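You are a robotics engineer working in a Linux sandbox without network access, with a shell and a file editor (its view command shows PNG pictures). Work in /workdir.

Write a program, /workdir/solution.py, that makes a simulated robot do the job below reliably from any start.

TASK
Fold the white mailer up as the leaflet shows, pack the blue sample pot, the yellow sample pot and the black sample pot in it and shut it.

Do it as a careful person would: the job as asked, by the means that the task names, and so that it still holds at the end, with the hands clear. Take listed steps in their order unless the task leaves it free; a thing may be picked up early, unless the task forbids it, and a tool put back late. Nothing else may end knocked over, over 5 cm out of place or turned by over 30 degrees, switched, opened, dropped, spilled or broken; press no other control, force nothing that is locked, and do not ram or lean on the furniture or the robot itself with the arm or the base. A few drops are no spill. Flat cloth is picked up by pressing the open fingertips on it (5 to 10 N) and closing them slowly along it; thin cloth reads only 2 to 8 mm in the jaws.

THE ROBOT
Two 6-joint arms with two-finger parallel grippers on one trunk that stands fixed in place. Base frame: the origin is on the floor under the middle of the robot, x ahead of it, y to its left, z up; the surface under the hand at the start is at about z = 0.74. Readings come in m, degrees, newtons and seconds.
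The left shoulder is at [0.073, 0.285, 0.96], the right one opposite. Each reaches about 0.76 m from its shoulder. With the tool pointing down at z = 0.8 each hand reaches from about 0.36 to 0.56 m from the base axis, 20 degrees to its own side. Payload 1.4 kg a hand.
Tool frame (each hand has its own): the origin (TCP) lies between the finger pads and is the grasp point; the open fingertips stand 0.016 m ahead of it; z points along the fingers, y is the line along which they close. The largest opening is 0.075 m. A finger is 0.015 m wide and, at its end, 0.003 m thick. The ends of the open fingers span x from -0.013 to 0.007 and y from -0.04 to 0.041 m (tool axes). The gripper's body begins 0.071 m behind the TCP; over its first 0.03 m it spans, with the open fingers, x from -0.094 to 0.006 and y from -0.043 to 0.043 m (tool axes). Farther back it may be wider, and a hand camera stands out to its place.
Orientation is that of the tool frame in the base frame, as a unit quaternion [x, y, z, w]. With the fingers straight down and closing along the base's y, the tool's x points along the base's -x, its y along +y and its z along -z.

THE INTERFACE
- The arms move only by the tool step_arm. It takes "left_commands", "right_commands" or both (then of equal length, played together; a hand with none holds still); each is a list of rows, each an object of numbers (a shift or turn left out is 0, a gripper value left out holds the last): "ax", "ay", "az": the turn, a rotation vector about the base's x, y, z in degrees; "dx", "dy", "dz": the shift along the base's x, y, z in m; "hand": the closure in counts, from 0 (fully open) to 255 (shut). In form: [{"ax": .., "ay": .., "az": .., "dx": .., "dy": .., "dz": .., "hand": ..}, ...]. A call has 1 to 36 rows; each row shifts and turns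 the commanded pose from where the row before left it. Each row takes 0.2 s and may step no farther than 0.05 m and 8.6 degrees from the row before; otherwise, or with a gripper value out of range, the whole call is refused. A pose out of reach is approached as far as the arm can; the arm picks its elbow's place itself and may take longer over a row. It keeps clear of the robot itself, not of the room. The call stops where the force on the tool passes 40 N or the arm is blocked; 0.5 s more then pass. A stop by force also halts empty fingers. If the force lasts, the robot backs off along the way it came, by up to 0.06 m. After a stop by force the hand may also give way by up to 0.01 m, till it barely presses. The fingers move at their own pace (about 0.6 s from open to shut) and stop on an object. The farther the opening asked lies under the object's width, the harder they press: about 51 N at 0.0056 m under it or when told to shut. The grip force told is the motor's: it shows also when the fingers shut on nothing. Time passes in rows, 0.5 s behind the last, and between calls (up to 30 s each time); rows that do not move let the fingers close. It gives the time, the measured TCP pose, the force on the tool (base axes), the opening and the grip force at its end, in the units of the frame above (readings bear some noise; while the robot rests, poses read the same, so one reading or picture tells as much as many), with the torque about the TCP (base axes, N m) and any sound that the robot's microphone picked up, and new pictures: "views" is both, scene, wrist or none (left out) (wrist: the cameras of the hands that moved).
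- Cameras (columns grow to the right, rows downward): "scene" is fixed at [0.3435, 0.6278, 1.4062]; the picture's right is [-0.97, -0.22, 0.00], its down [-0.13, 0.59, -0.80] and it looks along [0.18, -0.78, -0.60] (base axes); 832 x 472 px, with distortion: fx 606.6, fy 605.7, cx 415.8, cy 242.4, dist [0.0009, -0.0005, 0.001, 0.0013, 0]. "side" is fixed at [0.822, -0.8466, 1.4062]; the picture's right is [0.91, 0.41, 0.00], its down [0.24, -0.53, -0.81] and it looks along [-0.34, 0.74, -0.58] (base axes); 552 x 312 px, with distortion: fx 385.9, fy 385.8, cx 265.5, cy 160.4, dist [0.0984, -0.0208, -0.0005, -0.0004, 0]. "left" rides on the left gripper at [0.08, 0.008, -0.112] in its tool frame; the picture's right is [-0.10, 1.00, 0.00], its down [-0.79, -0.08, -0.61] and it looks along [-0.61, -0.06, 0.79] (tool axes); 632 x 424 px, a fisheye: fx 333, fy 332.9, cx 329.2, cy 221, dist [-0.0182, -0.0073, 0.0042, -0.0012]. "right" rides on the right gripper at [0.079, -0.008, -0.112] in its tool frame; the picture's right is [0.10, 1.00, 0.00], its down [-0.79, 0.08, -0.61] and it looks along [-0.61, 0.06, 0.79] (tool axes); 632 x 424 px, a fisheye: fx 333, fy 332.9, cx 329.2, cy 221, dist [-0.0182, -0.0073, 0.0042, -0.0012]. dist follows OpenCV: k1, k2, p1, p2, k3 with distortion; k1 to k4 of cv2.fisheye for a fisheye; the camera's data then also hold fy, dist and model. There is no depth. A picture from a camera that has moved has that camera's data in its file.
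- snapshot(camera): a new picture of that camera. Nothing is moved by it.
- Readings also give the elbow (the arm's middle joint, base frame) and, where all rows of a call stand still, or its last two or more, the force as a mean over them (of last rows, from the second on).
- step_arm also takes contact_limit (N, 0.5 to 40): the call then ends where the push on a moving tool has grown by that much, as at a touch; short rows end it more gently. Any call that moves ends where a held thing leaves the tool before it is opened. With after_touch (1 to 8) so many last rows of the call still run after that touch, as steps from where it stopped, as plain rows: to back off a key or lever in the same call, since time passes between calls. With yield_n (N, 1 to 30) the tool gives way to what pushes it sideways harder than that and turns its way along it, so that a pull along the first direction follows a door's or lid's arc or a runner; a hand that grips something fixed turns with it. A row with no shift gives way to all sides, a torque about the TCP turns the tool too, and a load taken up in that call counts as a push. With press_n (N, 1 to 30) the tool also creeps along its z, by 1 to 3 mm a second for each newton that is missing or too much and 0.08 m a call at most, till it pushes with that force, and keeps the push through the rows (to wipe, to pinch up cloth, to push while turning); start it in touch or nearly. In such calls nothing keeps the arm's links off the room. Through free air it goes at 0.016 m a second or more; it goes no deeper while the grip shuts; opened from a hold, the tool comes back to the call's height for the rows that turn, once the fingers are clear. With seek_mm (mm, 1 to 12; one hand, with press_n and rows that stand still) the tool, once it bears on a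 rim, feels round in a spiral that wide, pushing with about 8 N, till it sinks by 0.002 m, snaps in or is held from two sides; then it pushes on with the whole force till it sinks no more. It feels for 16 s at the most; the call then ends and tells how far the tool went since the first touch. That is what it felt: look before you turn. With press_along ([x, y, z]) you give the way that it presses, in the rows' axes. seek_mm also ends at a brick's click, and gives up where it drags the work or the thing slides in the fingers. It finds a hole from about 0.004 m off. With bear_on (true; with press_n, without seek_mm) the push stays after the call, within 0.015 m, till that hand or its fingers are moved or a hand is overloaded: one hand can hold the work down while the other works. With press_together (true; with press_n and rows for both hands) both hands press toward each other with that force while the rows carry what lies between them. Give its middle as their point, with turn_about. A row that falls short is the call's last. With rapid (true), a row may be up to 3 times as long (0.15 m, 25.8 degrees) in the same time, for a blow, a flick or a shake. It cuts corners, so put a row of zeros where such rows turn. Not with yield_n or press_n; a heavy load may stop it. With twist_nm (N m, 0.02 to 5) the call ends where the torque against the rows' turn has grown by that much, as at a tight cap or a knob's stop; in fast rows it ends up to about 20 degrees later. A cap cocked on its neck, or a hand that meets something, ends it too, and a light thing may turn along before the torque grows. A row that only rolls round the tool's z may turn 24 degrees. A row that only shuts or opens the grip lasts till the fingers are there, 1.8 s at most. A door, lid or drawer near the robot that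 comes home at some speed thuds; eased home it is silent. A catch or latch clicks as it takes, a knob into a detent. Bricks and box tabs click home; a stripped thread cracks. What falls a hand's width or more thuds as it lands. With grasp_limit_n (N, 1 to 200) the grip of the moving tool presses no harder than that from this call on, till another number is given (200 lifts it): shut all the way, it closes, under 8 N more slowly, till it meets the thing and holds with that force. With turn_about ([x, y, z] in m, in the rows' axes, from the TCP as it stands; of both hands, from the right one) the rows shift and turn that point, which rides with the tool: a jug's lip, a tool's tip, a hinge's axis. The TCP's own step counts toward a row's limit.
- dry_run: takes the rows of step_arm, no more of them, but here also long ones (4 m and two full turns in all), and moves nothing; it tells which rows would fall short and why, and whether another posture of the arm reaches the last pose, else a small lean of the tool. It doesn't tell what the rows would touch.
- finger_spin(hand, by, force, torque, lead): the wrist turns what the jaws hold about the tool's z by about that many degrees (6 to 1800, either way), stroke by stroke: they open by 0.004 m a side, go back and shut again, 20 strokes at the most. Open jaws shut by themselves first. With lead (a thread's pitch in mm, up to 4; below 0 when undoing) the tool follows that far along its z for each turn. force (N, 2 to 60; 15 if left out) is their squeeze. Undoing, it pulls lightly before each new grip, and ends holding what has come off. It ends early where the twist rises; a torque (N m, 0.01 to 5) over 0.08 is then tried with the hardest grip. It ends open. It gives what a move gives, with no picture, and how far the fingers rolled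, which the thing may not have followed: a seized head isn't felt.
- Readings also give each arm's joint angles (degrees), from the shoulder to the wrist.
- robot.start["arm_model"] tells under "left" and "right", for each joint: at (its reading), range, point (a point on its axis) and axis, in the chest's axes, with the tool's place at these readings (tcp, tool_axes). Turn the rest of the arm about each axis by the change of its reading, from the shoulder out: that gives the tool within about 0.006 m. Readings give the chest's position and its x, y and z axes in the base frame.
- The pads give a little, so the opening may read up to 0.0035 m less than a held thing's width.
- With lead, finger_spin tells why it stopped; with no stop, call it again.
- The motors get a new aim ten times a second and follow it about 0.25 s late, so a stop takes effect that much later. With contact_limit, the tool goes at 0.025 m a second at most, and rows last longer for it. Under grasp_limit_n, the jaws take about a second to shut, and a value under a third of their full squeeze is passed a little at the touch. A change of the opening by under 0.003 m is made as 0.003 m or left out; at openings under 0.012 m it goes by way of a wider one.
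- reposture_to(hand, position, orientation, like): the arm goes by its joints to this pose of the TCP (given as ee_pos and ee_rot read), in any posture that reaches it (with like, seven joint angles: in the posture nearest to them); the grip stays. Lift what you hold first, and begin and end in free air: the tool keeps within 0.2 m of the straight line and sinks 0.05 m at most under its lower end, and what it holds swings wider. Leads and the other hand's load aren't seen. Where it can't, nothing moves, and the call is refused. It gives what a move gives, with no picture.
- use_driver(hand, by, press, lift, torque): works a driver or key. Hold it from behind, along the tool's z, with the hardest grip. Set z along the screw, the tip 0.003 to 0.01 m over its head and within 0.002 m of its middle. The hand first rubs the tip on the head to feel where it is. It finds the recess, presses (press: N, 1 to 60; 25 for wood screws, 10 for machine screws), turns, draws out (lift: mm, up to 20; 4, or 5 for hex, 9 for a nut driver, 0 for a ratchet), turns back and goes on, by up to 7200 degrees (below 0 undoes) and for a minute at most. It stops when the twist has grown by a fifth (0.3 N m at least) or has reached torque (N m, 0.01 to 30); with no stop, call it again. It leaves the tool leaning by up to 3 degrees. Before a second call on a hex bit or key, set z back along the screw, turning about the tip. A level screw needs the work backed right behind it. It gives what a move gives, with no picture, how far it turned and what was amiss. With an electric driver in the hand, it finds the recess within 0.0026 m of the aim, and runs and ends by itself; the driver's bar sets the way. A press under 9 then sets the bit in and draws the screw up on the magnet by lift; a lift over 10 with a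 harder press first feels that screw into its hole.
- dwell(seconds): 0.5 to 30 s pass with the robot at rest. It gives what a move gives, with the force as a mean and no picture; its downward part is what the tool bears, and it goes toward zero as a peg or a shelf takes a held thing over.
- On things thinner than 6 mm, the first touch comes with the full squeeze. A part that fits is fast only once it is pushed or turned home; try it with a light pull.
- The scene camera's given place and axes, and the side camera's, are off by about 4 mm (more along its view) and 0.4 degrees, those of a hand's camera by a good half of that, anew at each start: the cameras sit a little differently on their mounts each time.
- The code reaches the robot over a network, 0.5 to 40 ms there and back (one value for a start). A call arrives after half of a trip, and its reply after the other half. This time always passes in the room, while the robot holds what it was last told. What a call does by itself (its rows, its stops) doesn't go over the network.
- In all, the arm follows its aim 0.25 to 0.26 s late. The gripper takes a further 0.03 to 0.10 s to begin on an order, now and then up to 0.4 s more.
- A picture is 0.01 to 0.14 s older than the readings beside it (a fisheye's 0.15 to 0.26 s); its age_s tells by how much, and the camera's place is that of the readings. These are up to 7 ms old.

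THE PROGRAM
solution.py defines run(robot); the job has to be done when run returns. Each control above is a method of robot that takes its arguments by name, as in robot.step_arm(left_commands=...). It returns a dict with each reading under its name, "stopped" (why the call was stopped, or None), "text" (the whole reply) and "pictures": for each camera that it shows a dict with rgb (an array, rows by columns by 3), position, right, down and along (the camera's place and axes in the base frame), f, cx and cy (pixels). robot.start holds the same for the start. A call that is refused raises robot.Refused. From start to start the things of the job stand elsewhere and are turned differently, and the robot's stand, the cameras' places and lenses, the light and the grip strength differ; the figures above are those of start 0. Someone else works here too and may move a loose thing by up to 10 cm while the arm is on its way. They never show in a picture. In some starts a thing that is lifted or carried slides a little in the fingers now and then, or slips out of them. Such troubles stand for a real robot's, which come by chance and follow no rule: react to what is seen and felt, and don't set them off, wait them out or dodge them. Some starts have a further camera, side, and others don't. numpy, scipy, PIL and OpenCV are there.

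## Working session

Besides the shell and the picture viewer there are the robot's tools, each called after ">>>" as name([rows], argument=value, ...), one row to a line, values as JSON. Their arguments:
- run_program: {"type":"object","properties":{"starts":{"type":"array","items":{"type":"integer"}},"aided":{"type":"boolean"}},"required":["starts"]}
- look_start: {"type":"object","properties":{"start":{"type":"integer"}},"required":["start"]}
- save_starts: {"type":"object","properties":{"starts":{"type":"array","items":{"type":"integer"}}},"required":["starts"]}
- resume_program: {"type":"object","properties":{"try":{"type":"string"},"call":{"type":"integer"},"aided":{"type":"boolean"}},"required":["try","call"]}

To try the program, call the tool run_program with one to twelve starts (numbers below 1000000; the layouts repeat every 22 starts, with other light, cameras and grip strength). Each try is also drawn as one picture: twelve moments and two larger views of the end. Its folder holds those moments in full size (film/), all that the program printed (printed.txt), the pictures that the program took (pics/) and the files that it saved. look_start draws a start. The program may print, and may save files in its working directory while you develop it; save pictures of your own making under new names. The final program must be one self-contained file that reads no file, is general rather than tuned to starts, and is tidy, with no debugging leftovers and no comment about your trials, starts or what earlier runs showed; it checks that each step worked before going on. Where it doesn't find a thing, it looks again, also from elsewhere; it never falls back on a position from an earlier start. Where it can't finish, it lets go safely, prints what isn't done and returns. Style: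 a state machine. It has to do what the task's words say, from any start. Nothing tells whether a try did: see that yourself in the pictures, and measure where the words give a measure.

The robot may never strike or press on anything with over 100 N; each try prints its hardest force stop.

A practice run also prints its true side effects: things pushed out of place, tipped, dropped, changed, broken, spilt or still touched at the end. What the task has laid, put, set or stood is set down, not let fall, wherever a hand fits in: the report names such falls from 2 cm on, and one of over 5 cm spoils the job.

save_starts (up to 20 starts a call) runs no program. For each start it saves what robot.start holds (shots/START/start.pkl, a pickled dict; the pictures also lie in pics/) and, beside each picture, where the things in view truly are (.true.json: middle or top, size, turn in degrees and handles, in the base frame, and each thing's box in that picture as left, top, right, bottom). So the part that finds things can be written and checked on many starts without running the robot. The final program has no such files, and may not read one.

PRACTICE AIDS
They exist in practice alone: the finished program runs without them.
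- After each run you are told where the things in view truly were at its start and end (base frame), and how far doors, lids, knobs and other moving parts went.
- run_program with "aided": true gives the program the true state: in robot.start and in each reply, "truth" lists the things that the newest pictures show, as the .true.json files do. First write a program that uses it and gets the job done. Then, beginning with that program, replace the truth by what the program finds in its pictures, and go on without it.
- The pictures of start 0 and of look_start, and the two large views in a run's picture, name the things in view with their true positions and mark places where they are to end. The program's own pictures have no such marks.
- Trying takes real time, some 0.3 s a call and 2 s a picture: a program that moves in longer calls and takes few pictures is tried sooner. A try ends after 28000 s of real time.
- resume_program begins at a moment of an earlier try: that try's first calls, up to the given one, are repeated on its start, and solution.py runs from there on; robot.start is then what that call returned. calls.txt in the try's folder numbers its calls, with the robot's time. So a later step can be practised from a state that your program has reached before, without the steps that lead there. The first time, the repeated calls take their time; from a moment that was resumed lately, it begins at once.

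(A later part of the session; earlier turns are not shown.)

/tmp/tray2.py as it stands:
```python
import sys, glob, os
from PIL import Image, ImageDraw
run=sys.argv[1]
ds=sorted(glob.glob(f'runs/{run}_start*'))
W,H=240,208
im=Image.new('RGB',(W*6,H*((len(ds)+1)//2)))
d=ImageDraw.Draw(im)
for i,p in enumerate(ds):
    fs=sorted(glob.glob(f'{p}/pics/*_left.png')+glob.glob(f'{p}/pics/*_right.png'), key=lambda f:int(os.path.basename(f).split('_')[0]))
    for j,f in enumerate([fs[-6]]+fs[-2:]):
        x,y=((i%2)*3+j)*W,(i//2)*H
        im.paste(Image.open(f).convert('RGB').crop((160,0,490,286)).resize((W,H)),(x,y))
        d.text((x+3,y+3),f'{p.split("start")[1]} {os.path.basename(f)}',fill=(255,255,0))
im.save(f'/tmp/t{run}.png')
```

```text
truly, parts that move: white mailer left front ear turns from 90 (shut) to 0 (open) degrees: -0 at the start, -20 to 150.8 on the way, 89.5 at the end; white mailer front wall turns from 90 (shut) to 0 (open) degrees: 0 at the start, 0 to 145.2 on the way, 89.2 at the end; white mailer left outer wall turns from 90 (shut) to 0 (open) degrees: 0 at the start, 0 to 90.4 on the way, 89.6 at the end; white mailer left wall top turns from 90 (shut) to 0 (open) degrees: 0 at the start, 0 to 97.7 on the way, 81.1 at the end; white mailer left inner wall turns from 90 (shut) to 0 (open) degrees: 0 at the start, 0 to 105 on the way, 98.1 at the end; white mailer right front ear turns from 90 (shut) to 0 (open) degrees: -0 at the start, -20 to 148.2 on the way, 89.5 at the end; white mailer left back ear turns from 90 (shut) to 0 (open) degrees: 0 at the start, 0 to 152.8 on the way, 89.6 at the end; white mailer back wall turns from 90 (shut) to 0 (open) degrees: -0 at the start, -0.4 to 91.2 on the way, 91.2 at the end
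clear_pots: the black pot is not in the jaws
The mailer is folded, packed and shut.

start 203: the program ran to its end; ended at 857 s after 455 calls; force stops 0; side effects: none; picture: runs/128_start203/film.png
truly, at the start (base frame, m): white mailer middle [0.441, 0.146, 0.741], turned 99.0 degrees; blue sample pot middle [0.616, 0.36, 0.752], turned 132.0 degrees; white mailer inside top [0.437, 0.145, 0.743], turned 99.0 degrees; yellow sample pot middle [0.573, -0.091, 0.752], turned -118.0 degrees; black sample pot middle [0.513, -0.16, 0.752], turned 1.0 degrees; white mailer right back ear middle [0.332, 0.247, 0.741], turned to 0.0 degrees (shut 90.0, open 0.0); white mailer right lid wing middle [0.242, 0.221, 0.741], turned to 0.0 degrees (shut 90.0, open 0.0); white mailer right outer wall middle [0.422, 0.269, 0.741], turned to 0.0 degrees (shut 90.0, open 0.0); white mailer right wall top middle [0.416, 0.303, 0.741], turned to 0.0 degrees (shut 90.0, open 0.0); white mailer back wall middle [0.349, 0.131, 0.741], turned to -0.0 degrees (shut 90.0, open 0.0); white mailer right inner wall middle [0.411, 0.337, 0.741], turned to 0.0 degrees (shut 90.0, open 0.0); white mailer lid middle [0.259, 0.117, 0.741], turned to -0.0 degrees (shut 90.0, open 0.0); white mailer right front ear middle [0.513, 0.276, 0.741], turned to -0.0 degrees (shut 90.0, open 0.0); white mailer tuck flap middle [0.173, 0.103, 0.741], turned to -0.0 degrees (shut 90.0, open 0.0); white mailer front wall middle [0.533, 0.16, 0.741], turned to 0.0 degrees (shut 90.0, open 0.0); white mailer left back ear middle [0.369, 0.015, 0.741], turned to 0.0 degrees (shut 90.0, open 0.0)
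truly, at the end (base frame, m): white mailer middle [0.451, 0.049, 0.741], turned -80.0 degrees; blue sample pot middle [0.466, 0.082, 0.755], turned 140.0 degrees; white mailer inside top [0.455, 0.05, 0.743], turned -80.0 degrees; white mailer left wall top middle [0.435, 0.138, 0.805], turned to 81.2 degrees (shut 90.0, open 0.0); white mailer left front ear middle [0.402, 0.132, 0.772], turned to 89.5 degrees (shut 90.0, open 0.0); white mailer left outer wall middle [0.435, 0.141, 0.773], turned to 89.6 degrees (shut 90.0, open 0.0); white mailer left inner wall middle [0.436, 0.134, 0.775], turned to 98.1 degrees (shut 90.0, open 0.0); white mailer left lid wing middle [0.438, 0.125, 0.779], turned to 103.2 degrees (shut 90.0, open 0.0); white mailer left back ear middle [0.468, 0.144, 0.771], turned to 89.6 degrees (shut 90.0, open 0.0); white mailer lid middle [0.452, 0.049, 0.802], turned to 91.1 degrees (shut 90.0, open 0.0); white mailer front wall middle [0.39, 0.038, 0.773], turned to 89.2 degrees (shut 90.0, open 0.0); white mailer tuck flap middle [0.393, 0.039, 0.772], turned to 88.5 degrees (shut 90.0, open 0.0); white mailer right front ear middle [0.433, -0.046, 0.772], turned to 89.5 degrees (shut 90.0, open 0.0); white mailer right wall top middle [0.467, -0.04, 0.805], turned to 81.2 degrees (shut 90.0, open 0.0); white mailer right outer wall middle [0.468, -0.043, 0.773], turned to 89.6 degrees (shut 90.0, open 0.0); white mailer back wall middle [0.511, 0.06, 0.773], turned to 91.1 degrees (shut 90.0, open 0.0)
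truly, parts that move: white mailer right back ear turns from 90 (shut) to 0 (open) degrees: 0 at the start, 0 to 153.3 on the way, 89.6 at the end; white mailer right lid wing turns from 90 (shut) to 0 (open) degrees: 0 at the start, 0 to 172 on the way, 103.3 at the end; white mailer right outer wall turns from 90 (shut) to 0 (open) degrees: 0 at the start, -0.1 to 90.4 on the way, 89.6 at the end; white mailer right wall top turns from 90 (shut) to 0 (open) degrees: 0 at the start, 0 to 98.5 on the way, 81.2 at the end; white mailer back wall turns from 90 (shut) to 0 (open) degrees: -0 at the start, -0.3 to 91.2 on the way, 91.1 at the end; white mailer right inner wall turns from 90 (shut) to 0 (open) degrees: 0 at the start, -0.1 to 107.6 on the way, 98.1 at the end; white mailer lid turns from 90 (shut) to 0 (open) degrees: -0 at the start, -2.2 to 91.1 on the way, 91.1 at the end; white mailer right front ear turns from 90 (shut) to 0 (open) degrees: -0 at the start, -27.8 to 146 on the way, 89.5 at the end
The mailer is folded, packed and shut.

start 204: the program ran to its end; ended at 845 s after 463 calls; force stops 0; side effects: none; picture: runs/128_start204/film.png
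truly, at the start (base frame, m): white mailer middle [0.449, -0.068, 0.741], turned -14.0 degrees; blue sample pot middle [0.325, 0.289, 0.752], turned 78.0 degrees; white mailer inside top [0.45, -0.064, 0.743], turned -14.0 degrees; yellow sample pot middle [0.414, -0.277, 0.752], turned 77.0 degrees; black sample pot middle [0.347, -0.359, 0.752], turned -148.0 degrees; white mailer left inner wall middle [0.261, -0.02, 0.741], turned to 0.0 degrees (shut 90.0, open 0.0); white mailer left back ear middle [0.358, 0.05, 0.741], turned to 0.0 degrees (shut 90.0, open 0.0); white mailer left wall top middle [0.294, -0.029, 0.741], turned to 0.0 degrees (shut 90.0, open 0.0); white mailer left outer wall middle [0.328, -0.037, 0.741], turned to 0.0 degrees (shut 90.0, open 0.0); white mailer left lid wing middle [0.392, 0.138, 0.741], turned to 0.0 degrees (shut 90.0, open 0.0); white mailer left front ear middle [0.313, -0.128, 0.741], turned to -0.0 degrees (shut 90.0, open 0.0); white mailer front wall middle [0.427, -0.158, 0.741], turned to 0.0 degrees (shut 90.0, open 0.0); white mailer back wall middle [0.472, 0.023, 0.741], turned to -0.0 degrees (shut 90.0, open 0.0); white mailer lid middle [0.494, 0.111, 0.741], turned to -0.0 degrees (shut 90.0, open 0.0); white mailer right front ear middle [0.541, -0.185, 0.741], turned to -0.0 degrees (shut 90.0, open 0.0); white mailer tuck flap middle [0.515, 0.196, 0.741], turned to -0.0 degrees (shut 90.0, open 0.0)
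truly, at the end (base frame, m): white mailer middle [0.444, 0.046, 0.741], turned -81.0 degrees; blue sample pot middle [0.461, 0.078, 0.755], turned 91.0 degrees; white mailer inside top [0.447, 0.046, 0.743], turned -81.0 degrees; yellow sample pot middle [0.471, 0.022, 0.755], turned 84.0 degrees; black sample pot middle [0.416, 0.042, 0.755], turned -124.0 degrees; white mailer left wall top middle [0.429, 0.135, 0.805], turned to 80.1 degrees (shut 90.0, open 0.0); white mailer left front ear middle [0.395, 0.129, 0.772], turned to 89.5 degrees (shut 90.0, open 0.0); white mailer left outer wall middle [0.428, 0.138, 0.773], turned to 89.6 degrees (shut 90.0, open 0.0); white mailer left inner wall middle [0.429, 0.131, 0.775], turned to 99.1 degrees (shut 90.0, open 0.0); white mailer left lid wing middle [0.431, 0.121, 0.779], turned to 103.2 degrees (shut 90.0, open 0.0); white mailer left back ear middle [0.462, 0.14, 0.771], turned to 89.6 degrees (shut 90.0, open 0.0); white mailer lid middle [0.444, 0.046, 0.802], turned to 91.0 degrees (shut 90.0, open 0.0); white mailer front wall middle [0.382, 0.035, 0.773], turned to 89.2 degrees (shut 90.0, open 0.0); white mailer tuck flap middle [0.385, 0.036, 0.772], turned to 88.6 degrees (shut 90.0, open 0.0); white mailer right front ear middle [0.424, -0.049, 0.772], turned to 89.5 degrees (shut 90.0, open 0.0); white mailer right wall top middle [0.458, -0.043, 0.805], turned to 81.2 degrees (shut 90.0, open 0.0)
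truly, parts that move: white mailer left inner wall turns from 90 (shut) to 0 (open) degrees: 0 at the start, 0 to 108 on the way, 99.1 at the end; white mailer left back ear turns from 90 (shut) to 0 (open) degrees: 0 at the start, 0 to 152.8 on the way, 89.6 at the end; white mailer left wall top turns from 90 (shut) to 0 (open) degrees: 0 at the start, -0.1 to 98.1 on the way, 80.1 at the end; white mailer left outer wall turns from 90 (shut) to 0 (open) degrees: 0 at the start, 0 to 90.4 on the way, 89.6 at the end; white mailer left lid wing turns from 90 (shut) to 0 (open) degrees: 0 at the start, 0 to 172 on the way, 103.2 at the end; white mailer left front ear turns from 90 (shut) to 0 (open) degrees: -0 at the start, -23.6 to 147.9 on the way, 89.5 at the end; white mailer front wall turns from 90 (shut) to 0 (open) degrees: 0 at the start, 0 to 146.6 on the way, 89.2 at the end; white mailer back wall turns from 90 (shut) to 0 (open) degrees: -0 at the start, -0.4 to 91.2 on the way, 91.2 at the end
The mailer is folded, packed and shut.

start 205: the program ran to its end; ended at 858 s after 469 calls; force stops 0; side effects: none; picture: runs/128_start205/film.png
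truly, at the start (base frame, m): white mailer middle [0.431, 0.142, 0.741], turned -103.0 degrees; blue sample pot middle [0.529, 0.451, 0.752], turned 55.0 degrees; white mailer inside top [0.435, 0.141, 0.743], turned -103.0 degrees; yellow sample pot middle [0.501, -0.094, 0.752], turned 172.0 degrees; black sample pot middle [0.678, -0.238, 0.752], turned -1.0 degrees; white mailer left front ear middle [0.369, 0.277, 0.741], turned to -0.0 degrees (shut 90.0, open 0.0); white mailer front wall middle [0.341, 0.163, 0.741], turned to 0.0 degrees (shut 90.0, open 0.0); white mailer left outer wall middle [0.46, 0.263, 0.741], turned to 0.0 degrees (shut 90.0, open 0.0); white mailer left wall top middle [0.468, 0.297, 0.741], turned to 0.0 degrees (shut 90.0, open 0.0); white mailer left inner wall middle [0.476, 0.331, 0.741], turned to 0.0 degrees (shut 90.0, open 0.0); white mailer left back ear middle [0.547, 0.235, 0.741], turned to 0.0 degrees (shut 90.0, open 0.0); white mailer right front ear middle [0.315, 0.049, 0.741], turned to -0.0 degrees (shut 90.0, open 0.0); white mailer back wall middle [0.522, 0.12, 0.741], turned to -0.0 degrees (shut 90.0, open 0.0); white mailer right outer wall middle [0.402, 0.02, 0.741], turned to 0.0 degrees (shut 90.0, open 0.0); white mailer right wall top middle [0.394, -0.014, 0.741], turned to 0.0 degrees (shut 90.0, open 0.0); white mailer right back ear middle [0.493, 0.006, 0.741], turned to 0.0 degrees (shut 90.0, open 0.0)
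truly, at the end (base frame, m): white mailer middle [0.454, 0.051, 0.741], turned -88.0 degrees; blue sample pot middle [0.472, 0.081, 0.755], turned 40.0 degrees; white mailer inside top [0.458, 0.051, 0.743], turned -88.0 degrees; yellow sample pot middle [0.469, 0.025, 0.755], turned 147.0 degrees; black sample pot middle [0.424, 0.051, 0.755], turned -4.0 degrees; white mailer left wall top middle [0.451, 0.141, 0.805], turned to 79.8 degrees (shut 90.0, open 0.0); white mailer left front ear middle [0.417, 0.14, 0.772], turned to 89.5 degrees (shut 90.0, open 0.0); white mailer left outer wall middle [0.451, 0.144, 0.773], turned to 89.6 degrees (shut 90.0, open 0.0); white mailer left inner wall middle [0.452, 0.137, 0.775], turned to 99.4 degrees (shut 90.0, open 0.0); white mailer left lid wing middle [0.452, 0.127, 0.779], turned to 103.2 degrees (shut 90.0, open 0.0); white mailer left back ear middle [0.485, 0.142, 0.771], turned to 89.6 degrees (shut 90.0, open 0.0); white mailer front wall middle [0.392, 0.049, 0.773], turned to 89.2 degrees (shut 90.0, open 0.0); white mailer tuck flap middle [0.395, 0.049, 0.772], turned to 88.6 degrees (shut 90.0, open 0.0); white mailer lid middle [0.455, 0.051, 0.802], turned to 91.0 degrees (shut 90.0, open 0.0); white mailer right front ear middle [0.423, -0.041, 0.772], turned to 89.5 degrees (shut 90.0, open 0.0); white mailer right wall top middle [0.457, -0.04, 0.805], turned to 82.2 degrees (shut 90.0, open 0.0)
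truly, parts that move: white mailer left front ear turns from 90 (shut) to 0 (open) degrees: -0 at the start, -26.4 to 148.9 on the way, 89.5 at the end; white mailer front wall turns from 90 (shut) to 0 (open) degrees: 0 at the start, 0 to 147.5 on the way, 89.2 at the end; white mailer left outer wall turns from 90 (shut) to 0 (open) degrees: 0 at the start, 0 to 90.4 on the way, 89.6 at the end; white mailer left wall top turns from 90 (shut) to 0 (open) degrees: 0 at the start, 0 to 98 on the way, 79.8 at the end; white mailer left inner wall turns from 90 (shut) to 0 (open) degrees: 0 at the start, 0 to 109.8 on the way, 99.4 at the end; white mailer left back ear turns from 90 (shut) to 0 (open) degrees: 0 at the start, 0 to 154 on the way, 89.6 at the end; white mailer right front ear turns from 90 (shut) to 0 (open) degrees: -0 at the start, -26.4 to 147.7 on the way, 89.5 at the end; white mailer back wall turns from 90 (shut) to 0 (open) degrees: -0 at the start, -0.2 to 91.2 on the way, 91.2 at the end
The mailer is folded, packed and shut.

start 206: the program ran to its end; ended at 960 s after 546 calls; force stops 0; side effects: none; picture: runs/128_start206/film.png
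truly, at the start (base frame, m): white mailer middle [0.543, 0.158, 0.741], turned 87.0 degrees; blue sample pot middle [0.393, 0.35, 0.752], turned 178.0 degrees; white mailer inside top [0.539, 0.158, 0.743], turned 87.0 degrees; yellow sample pot middle [0.659, -0.275, 0.752], turned 172.0 degrees; black sample pot middle [0.451, -0.215, 0.752], turned -127.0 degrees; white mailer lid middle [0.358, 0.167, 0.741], turned to -0.0 degrees (shut 90.0, open 0.0); white mailer tuck flap middle [0.271, 0.171, 0.741], turned to -0.0 degrees (shut 90.0, open 0.0); white mailer back wall middle [0.449, 0.163, 0.741], turned to -0.0 degrees (shut 90.0, open 0.0); white mailer left lid wing middle [0.353, 0.061, 0.741], turned to 0.0 degrees (shut 90.0, open 0.0); white mailer right lid wing middle [0.362, 0.272, 0.741], turned to 0.0 degrees (shut 90.0, open 0.0); white mailer left back ear middle [0.446, 0.045, 0.741], turned to 0.0 degrees (shut 90.0, open 0.0); white mailer right back ear middle [0.456, 0.28, 0.741], turned to 0.0 degrees (shut 90.0, open 0.0); white mailer left outer wall middle [0.537, 0.033, 0.741], turned to 0.0 degrees (shut 90.0, open 0.0); white mailer right outer wall middle [0.548, 0.283, 0.741], turned to 0.0 degrees (shut 90.0, open 0.0); white mailer left wall top middle [0.535, -0.001, 0.741], turned to 0.0 degrees (shut 90.0, open 0.0); white mailer right wall top middle [0.55, 0.318, 0.741], turned to 0.0 degrees (shut 90.0, open 0.0)
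truly, at the end (base frame, m): white mailer middle [0.45, 0.038, 0.741], turned -82.0 degrees; blue sample pot middle [0.463, 0.067, 0.755], turned 176.0 degrees; white mailer inside top [0.454, 0.039, 0.743], turned -82.0 degrees; yellow sample pot middle [0.466, 0.012, 0.755], turned 174.0 degrees; black sample pot middle [0.42, 0.033, 0.755], turned -131.0 degrees; white mailer left wall top middle [0.438, 0.128, 0.805], turned to 80.0 degrees (shut 90.0, open 0.0); white mailer left front ear middle [0.404, 0.123, 0.772], turned to 89.5 degrees (shut 90.0, open 0.0); white mailer left outer wall middle [0.438, 0.131, 0.773], turned to 89.6 degrees (shut 90.0, open 0.0); white mailer left inner wall middle [0.439, 0.124, 0.775], turned to 99.3 degrees (shut 90.0, open 0.0); white mailer left lid wing middle [0.44, 0.114, 0.779], turned to 103.2 degrees (shut 90.0, open 0.0); white mailer left back ear middle [0.471, 0.132, 0.771], turned to 89.6 degrees (shut 90.0, open 0.0); white mailer lid middle [0.451, 0.038, 0.802], turned to 91.0 degrees (shut 90.0, open 0.0); white mailer front wall middle [0.389, 0.03, 0.773], turned to 89.2 degrees (shut 90.0, open 0.0); white mailer right front ear middle [0.428, -0.056, 0.772], turned to 89.5 degrees (shut 90.0, open 0.0); white mailer tuck flap middle [0.392, 0.031, 0.772], turned to 88.6 degrees (shut 90.0, open 0.0); white mailer right wall top middle [0.462, -0.051, 0.805], turned to 80.5 degrees (shut 90.0, open 0.0)
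truly, parts that move: white mailer lid turns from 90 (shut) to 0 (open) degrees: -0 at the start, -1.9 to 91.1 on the way, 91 at the end; white mailer tuck flap turns from 90 (shut) to 0 (open) degrees: -0 at the start, -0 to 115.2 on the way, 88.6 at the end; white mailer back wall turns from 90 (shut) to 0 (open) degrees: -0 at the start, -0.2 to 91.2 on the way, 91.2 at the end; white mailer left lid wing turns from 90 (shut) to 0 (open) degrees: 0 at the start, 0 to 172 on the way, 103.2 at the end; white mailer right lid wing turns from 90 (shut) to 0 (open) degrees: 0 at the start, -2.2 to 172 on the way, 103.3 at the end; white mailer left back ear turns from 90 (shut) to 0 (open) degrees: 0 at the start, -0.1 to 153.7 on the way, 89.6 at the end; white mailer right back ear turns from 90 (shut) to 0 (open) degrees: 0 at the start, 0 to 153.5 on the way, 89.6 at the end; white mailer left outer wall turns from 90 (shut) to 0 (open) degrees: 0 at the start, -0.5 to 90.4 on the way, 89.6 at the end
The mailer is folded, packed and shut.
```

```bash
cd /workdir && cmp solution.py /tmp/final_127.py && cmp solution.py runs/128_start206/solution.py && echo same && python3 /tmp/tray2.py 128 && grep -H -v "The mailer is folded" runs/127_start*/printed.txt runs/128_start*/printed.txt | cut -c1-150; grep -c "The mailer is folded" runs/127_start*/printed.txt runs/128_start*/printed.txt | grep -c ':1'; grep -n -E "open\(|truth|pickle|import " solution.py
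```

```text
same
runs/127_start186/printed.txt:fold_back_ear: stopped in row 2 (left hand): the force on the tool passed its limit at 40 N (the readings are from after
runs/127_start186/printed.txt:fold_back_ear: stopped in row 2 (right hand): the force on the tool passed its limit at 40 N (the readings are from afte
runs/127_start189/printed.txt:clear_pots: the yellow pot is not in the jaws
runs/127_start190/printed.txt:pack_pots: the pot slipped out
runs/127_start191/printed.txt:pack_pots: the pot slipped out
runs/128_start195/printed.txt:clear_pots: the pot slipped out
runs/128_start196/printed.txt:raise_front_wall: stopped in row 2 (right hand): the force on the tool passed its limit at 40 N (the readings are from a
runs/128_start199/printed.txt:turn_blank: stopped in row 17 (right hand): the force on the tool passed its limit at 40 N (the readings are from after 
runs/128_start200/printed.txt:turn_blank: stopped in row 11 (left hand): the force on the tool passed its limit at 40 N (the readings are from after t
runs/128_start202/printed.txt:clear_pots: the black pot is not in the jaws
24
6:import re
7:from collections import Counter, namedtuple
9:import cv2
10:import numpy as np
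11:from scipy.linalg import block_diag
12:from scipy.ndimage import gaussian_filter, map_coordinates
13:from scipy.spatial.transform import Rotation
```

View /tmp/t128.png

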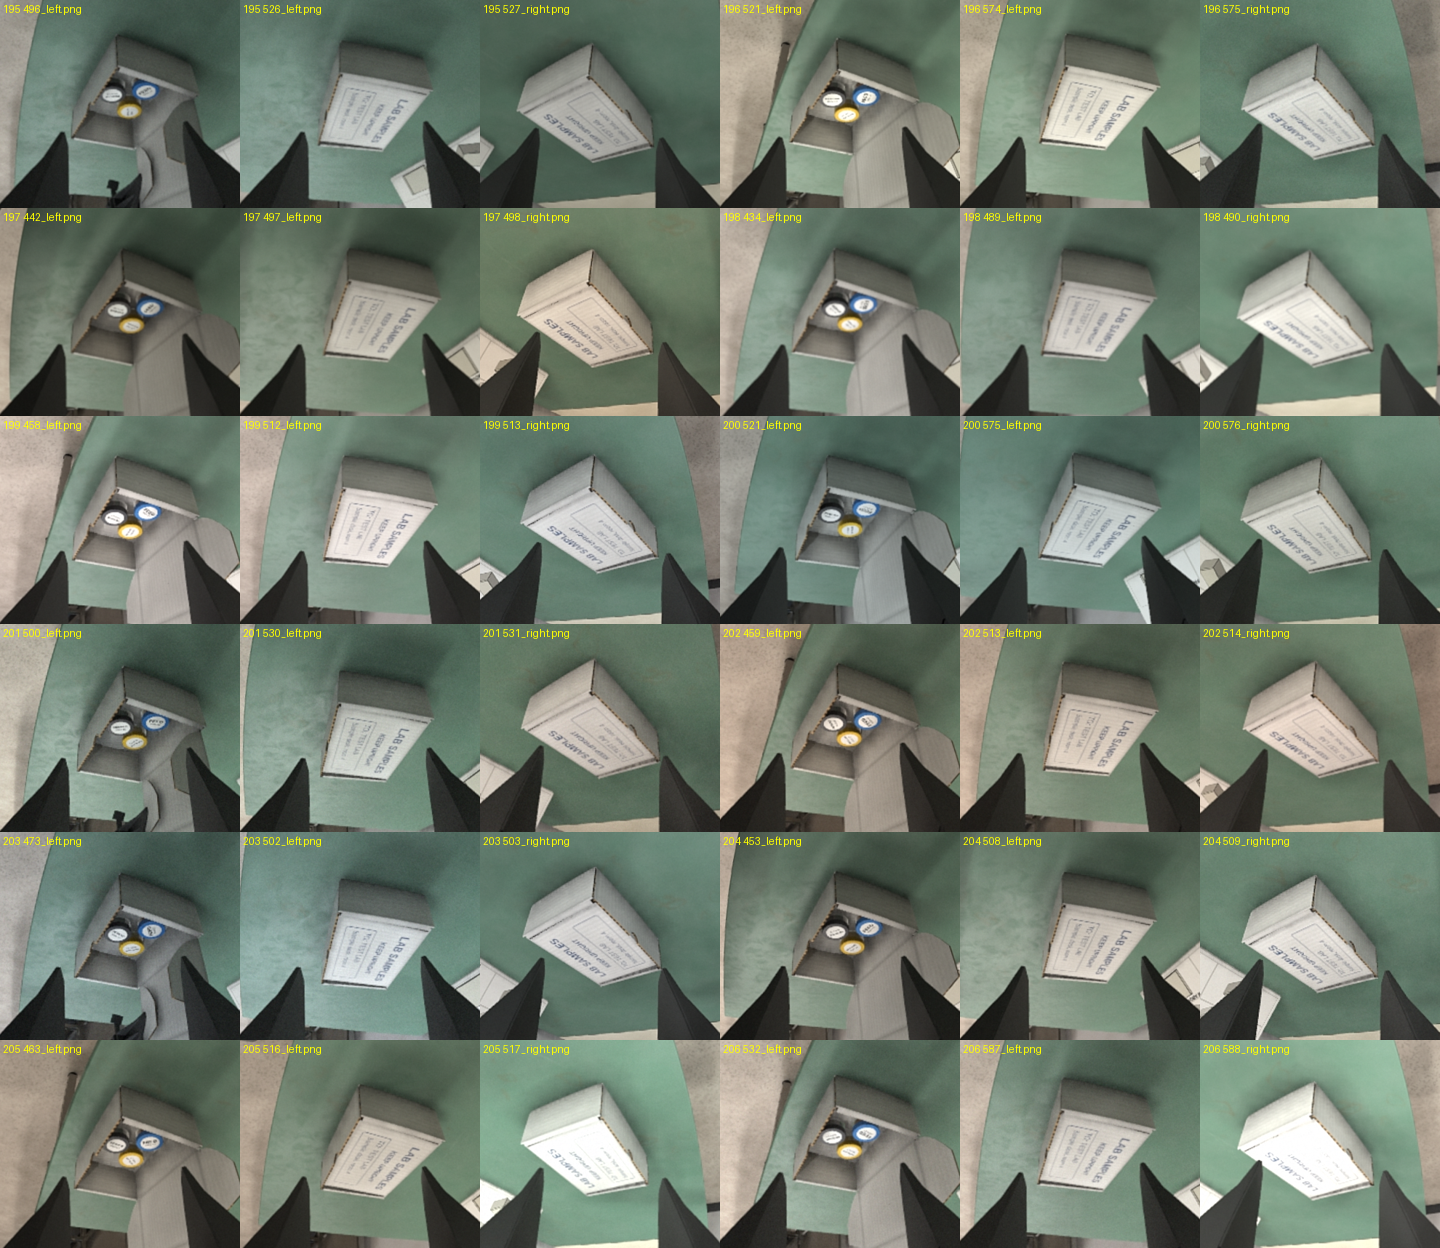

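```bash
cd /workdir && cmp solution.py /tmp/final_127.py && echo identical && python3 -m py_compile solution.py && echo compiles && wc -l solution.py && grep -nE "open\(|pickle|np\.load|imread|imwrite|truth|\.save\(" solution.py | head -20
```

```text
identical
compiles
1934 solution.py
```

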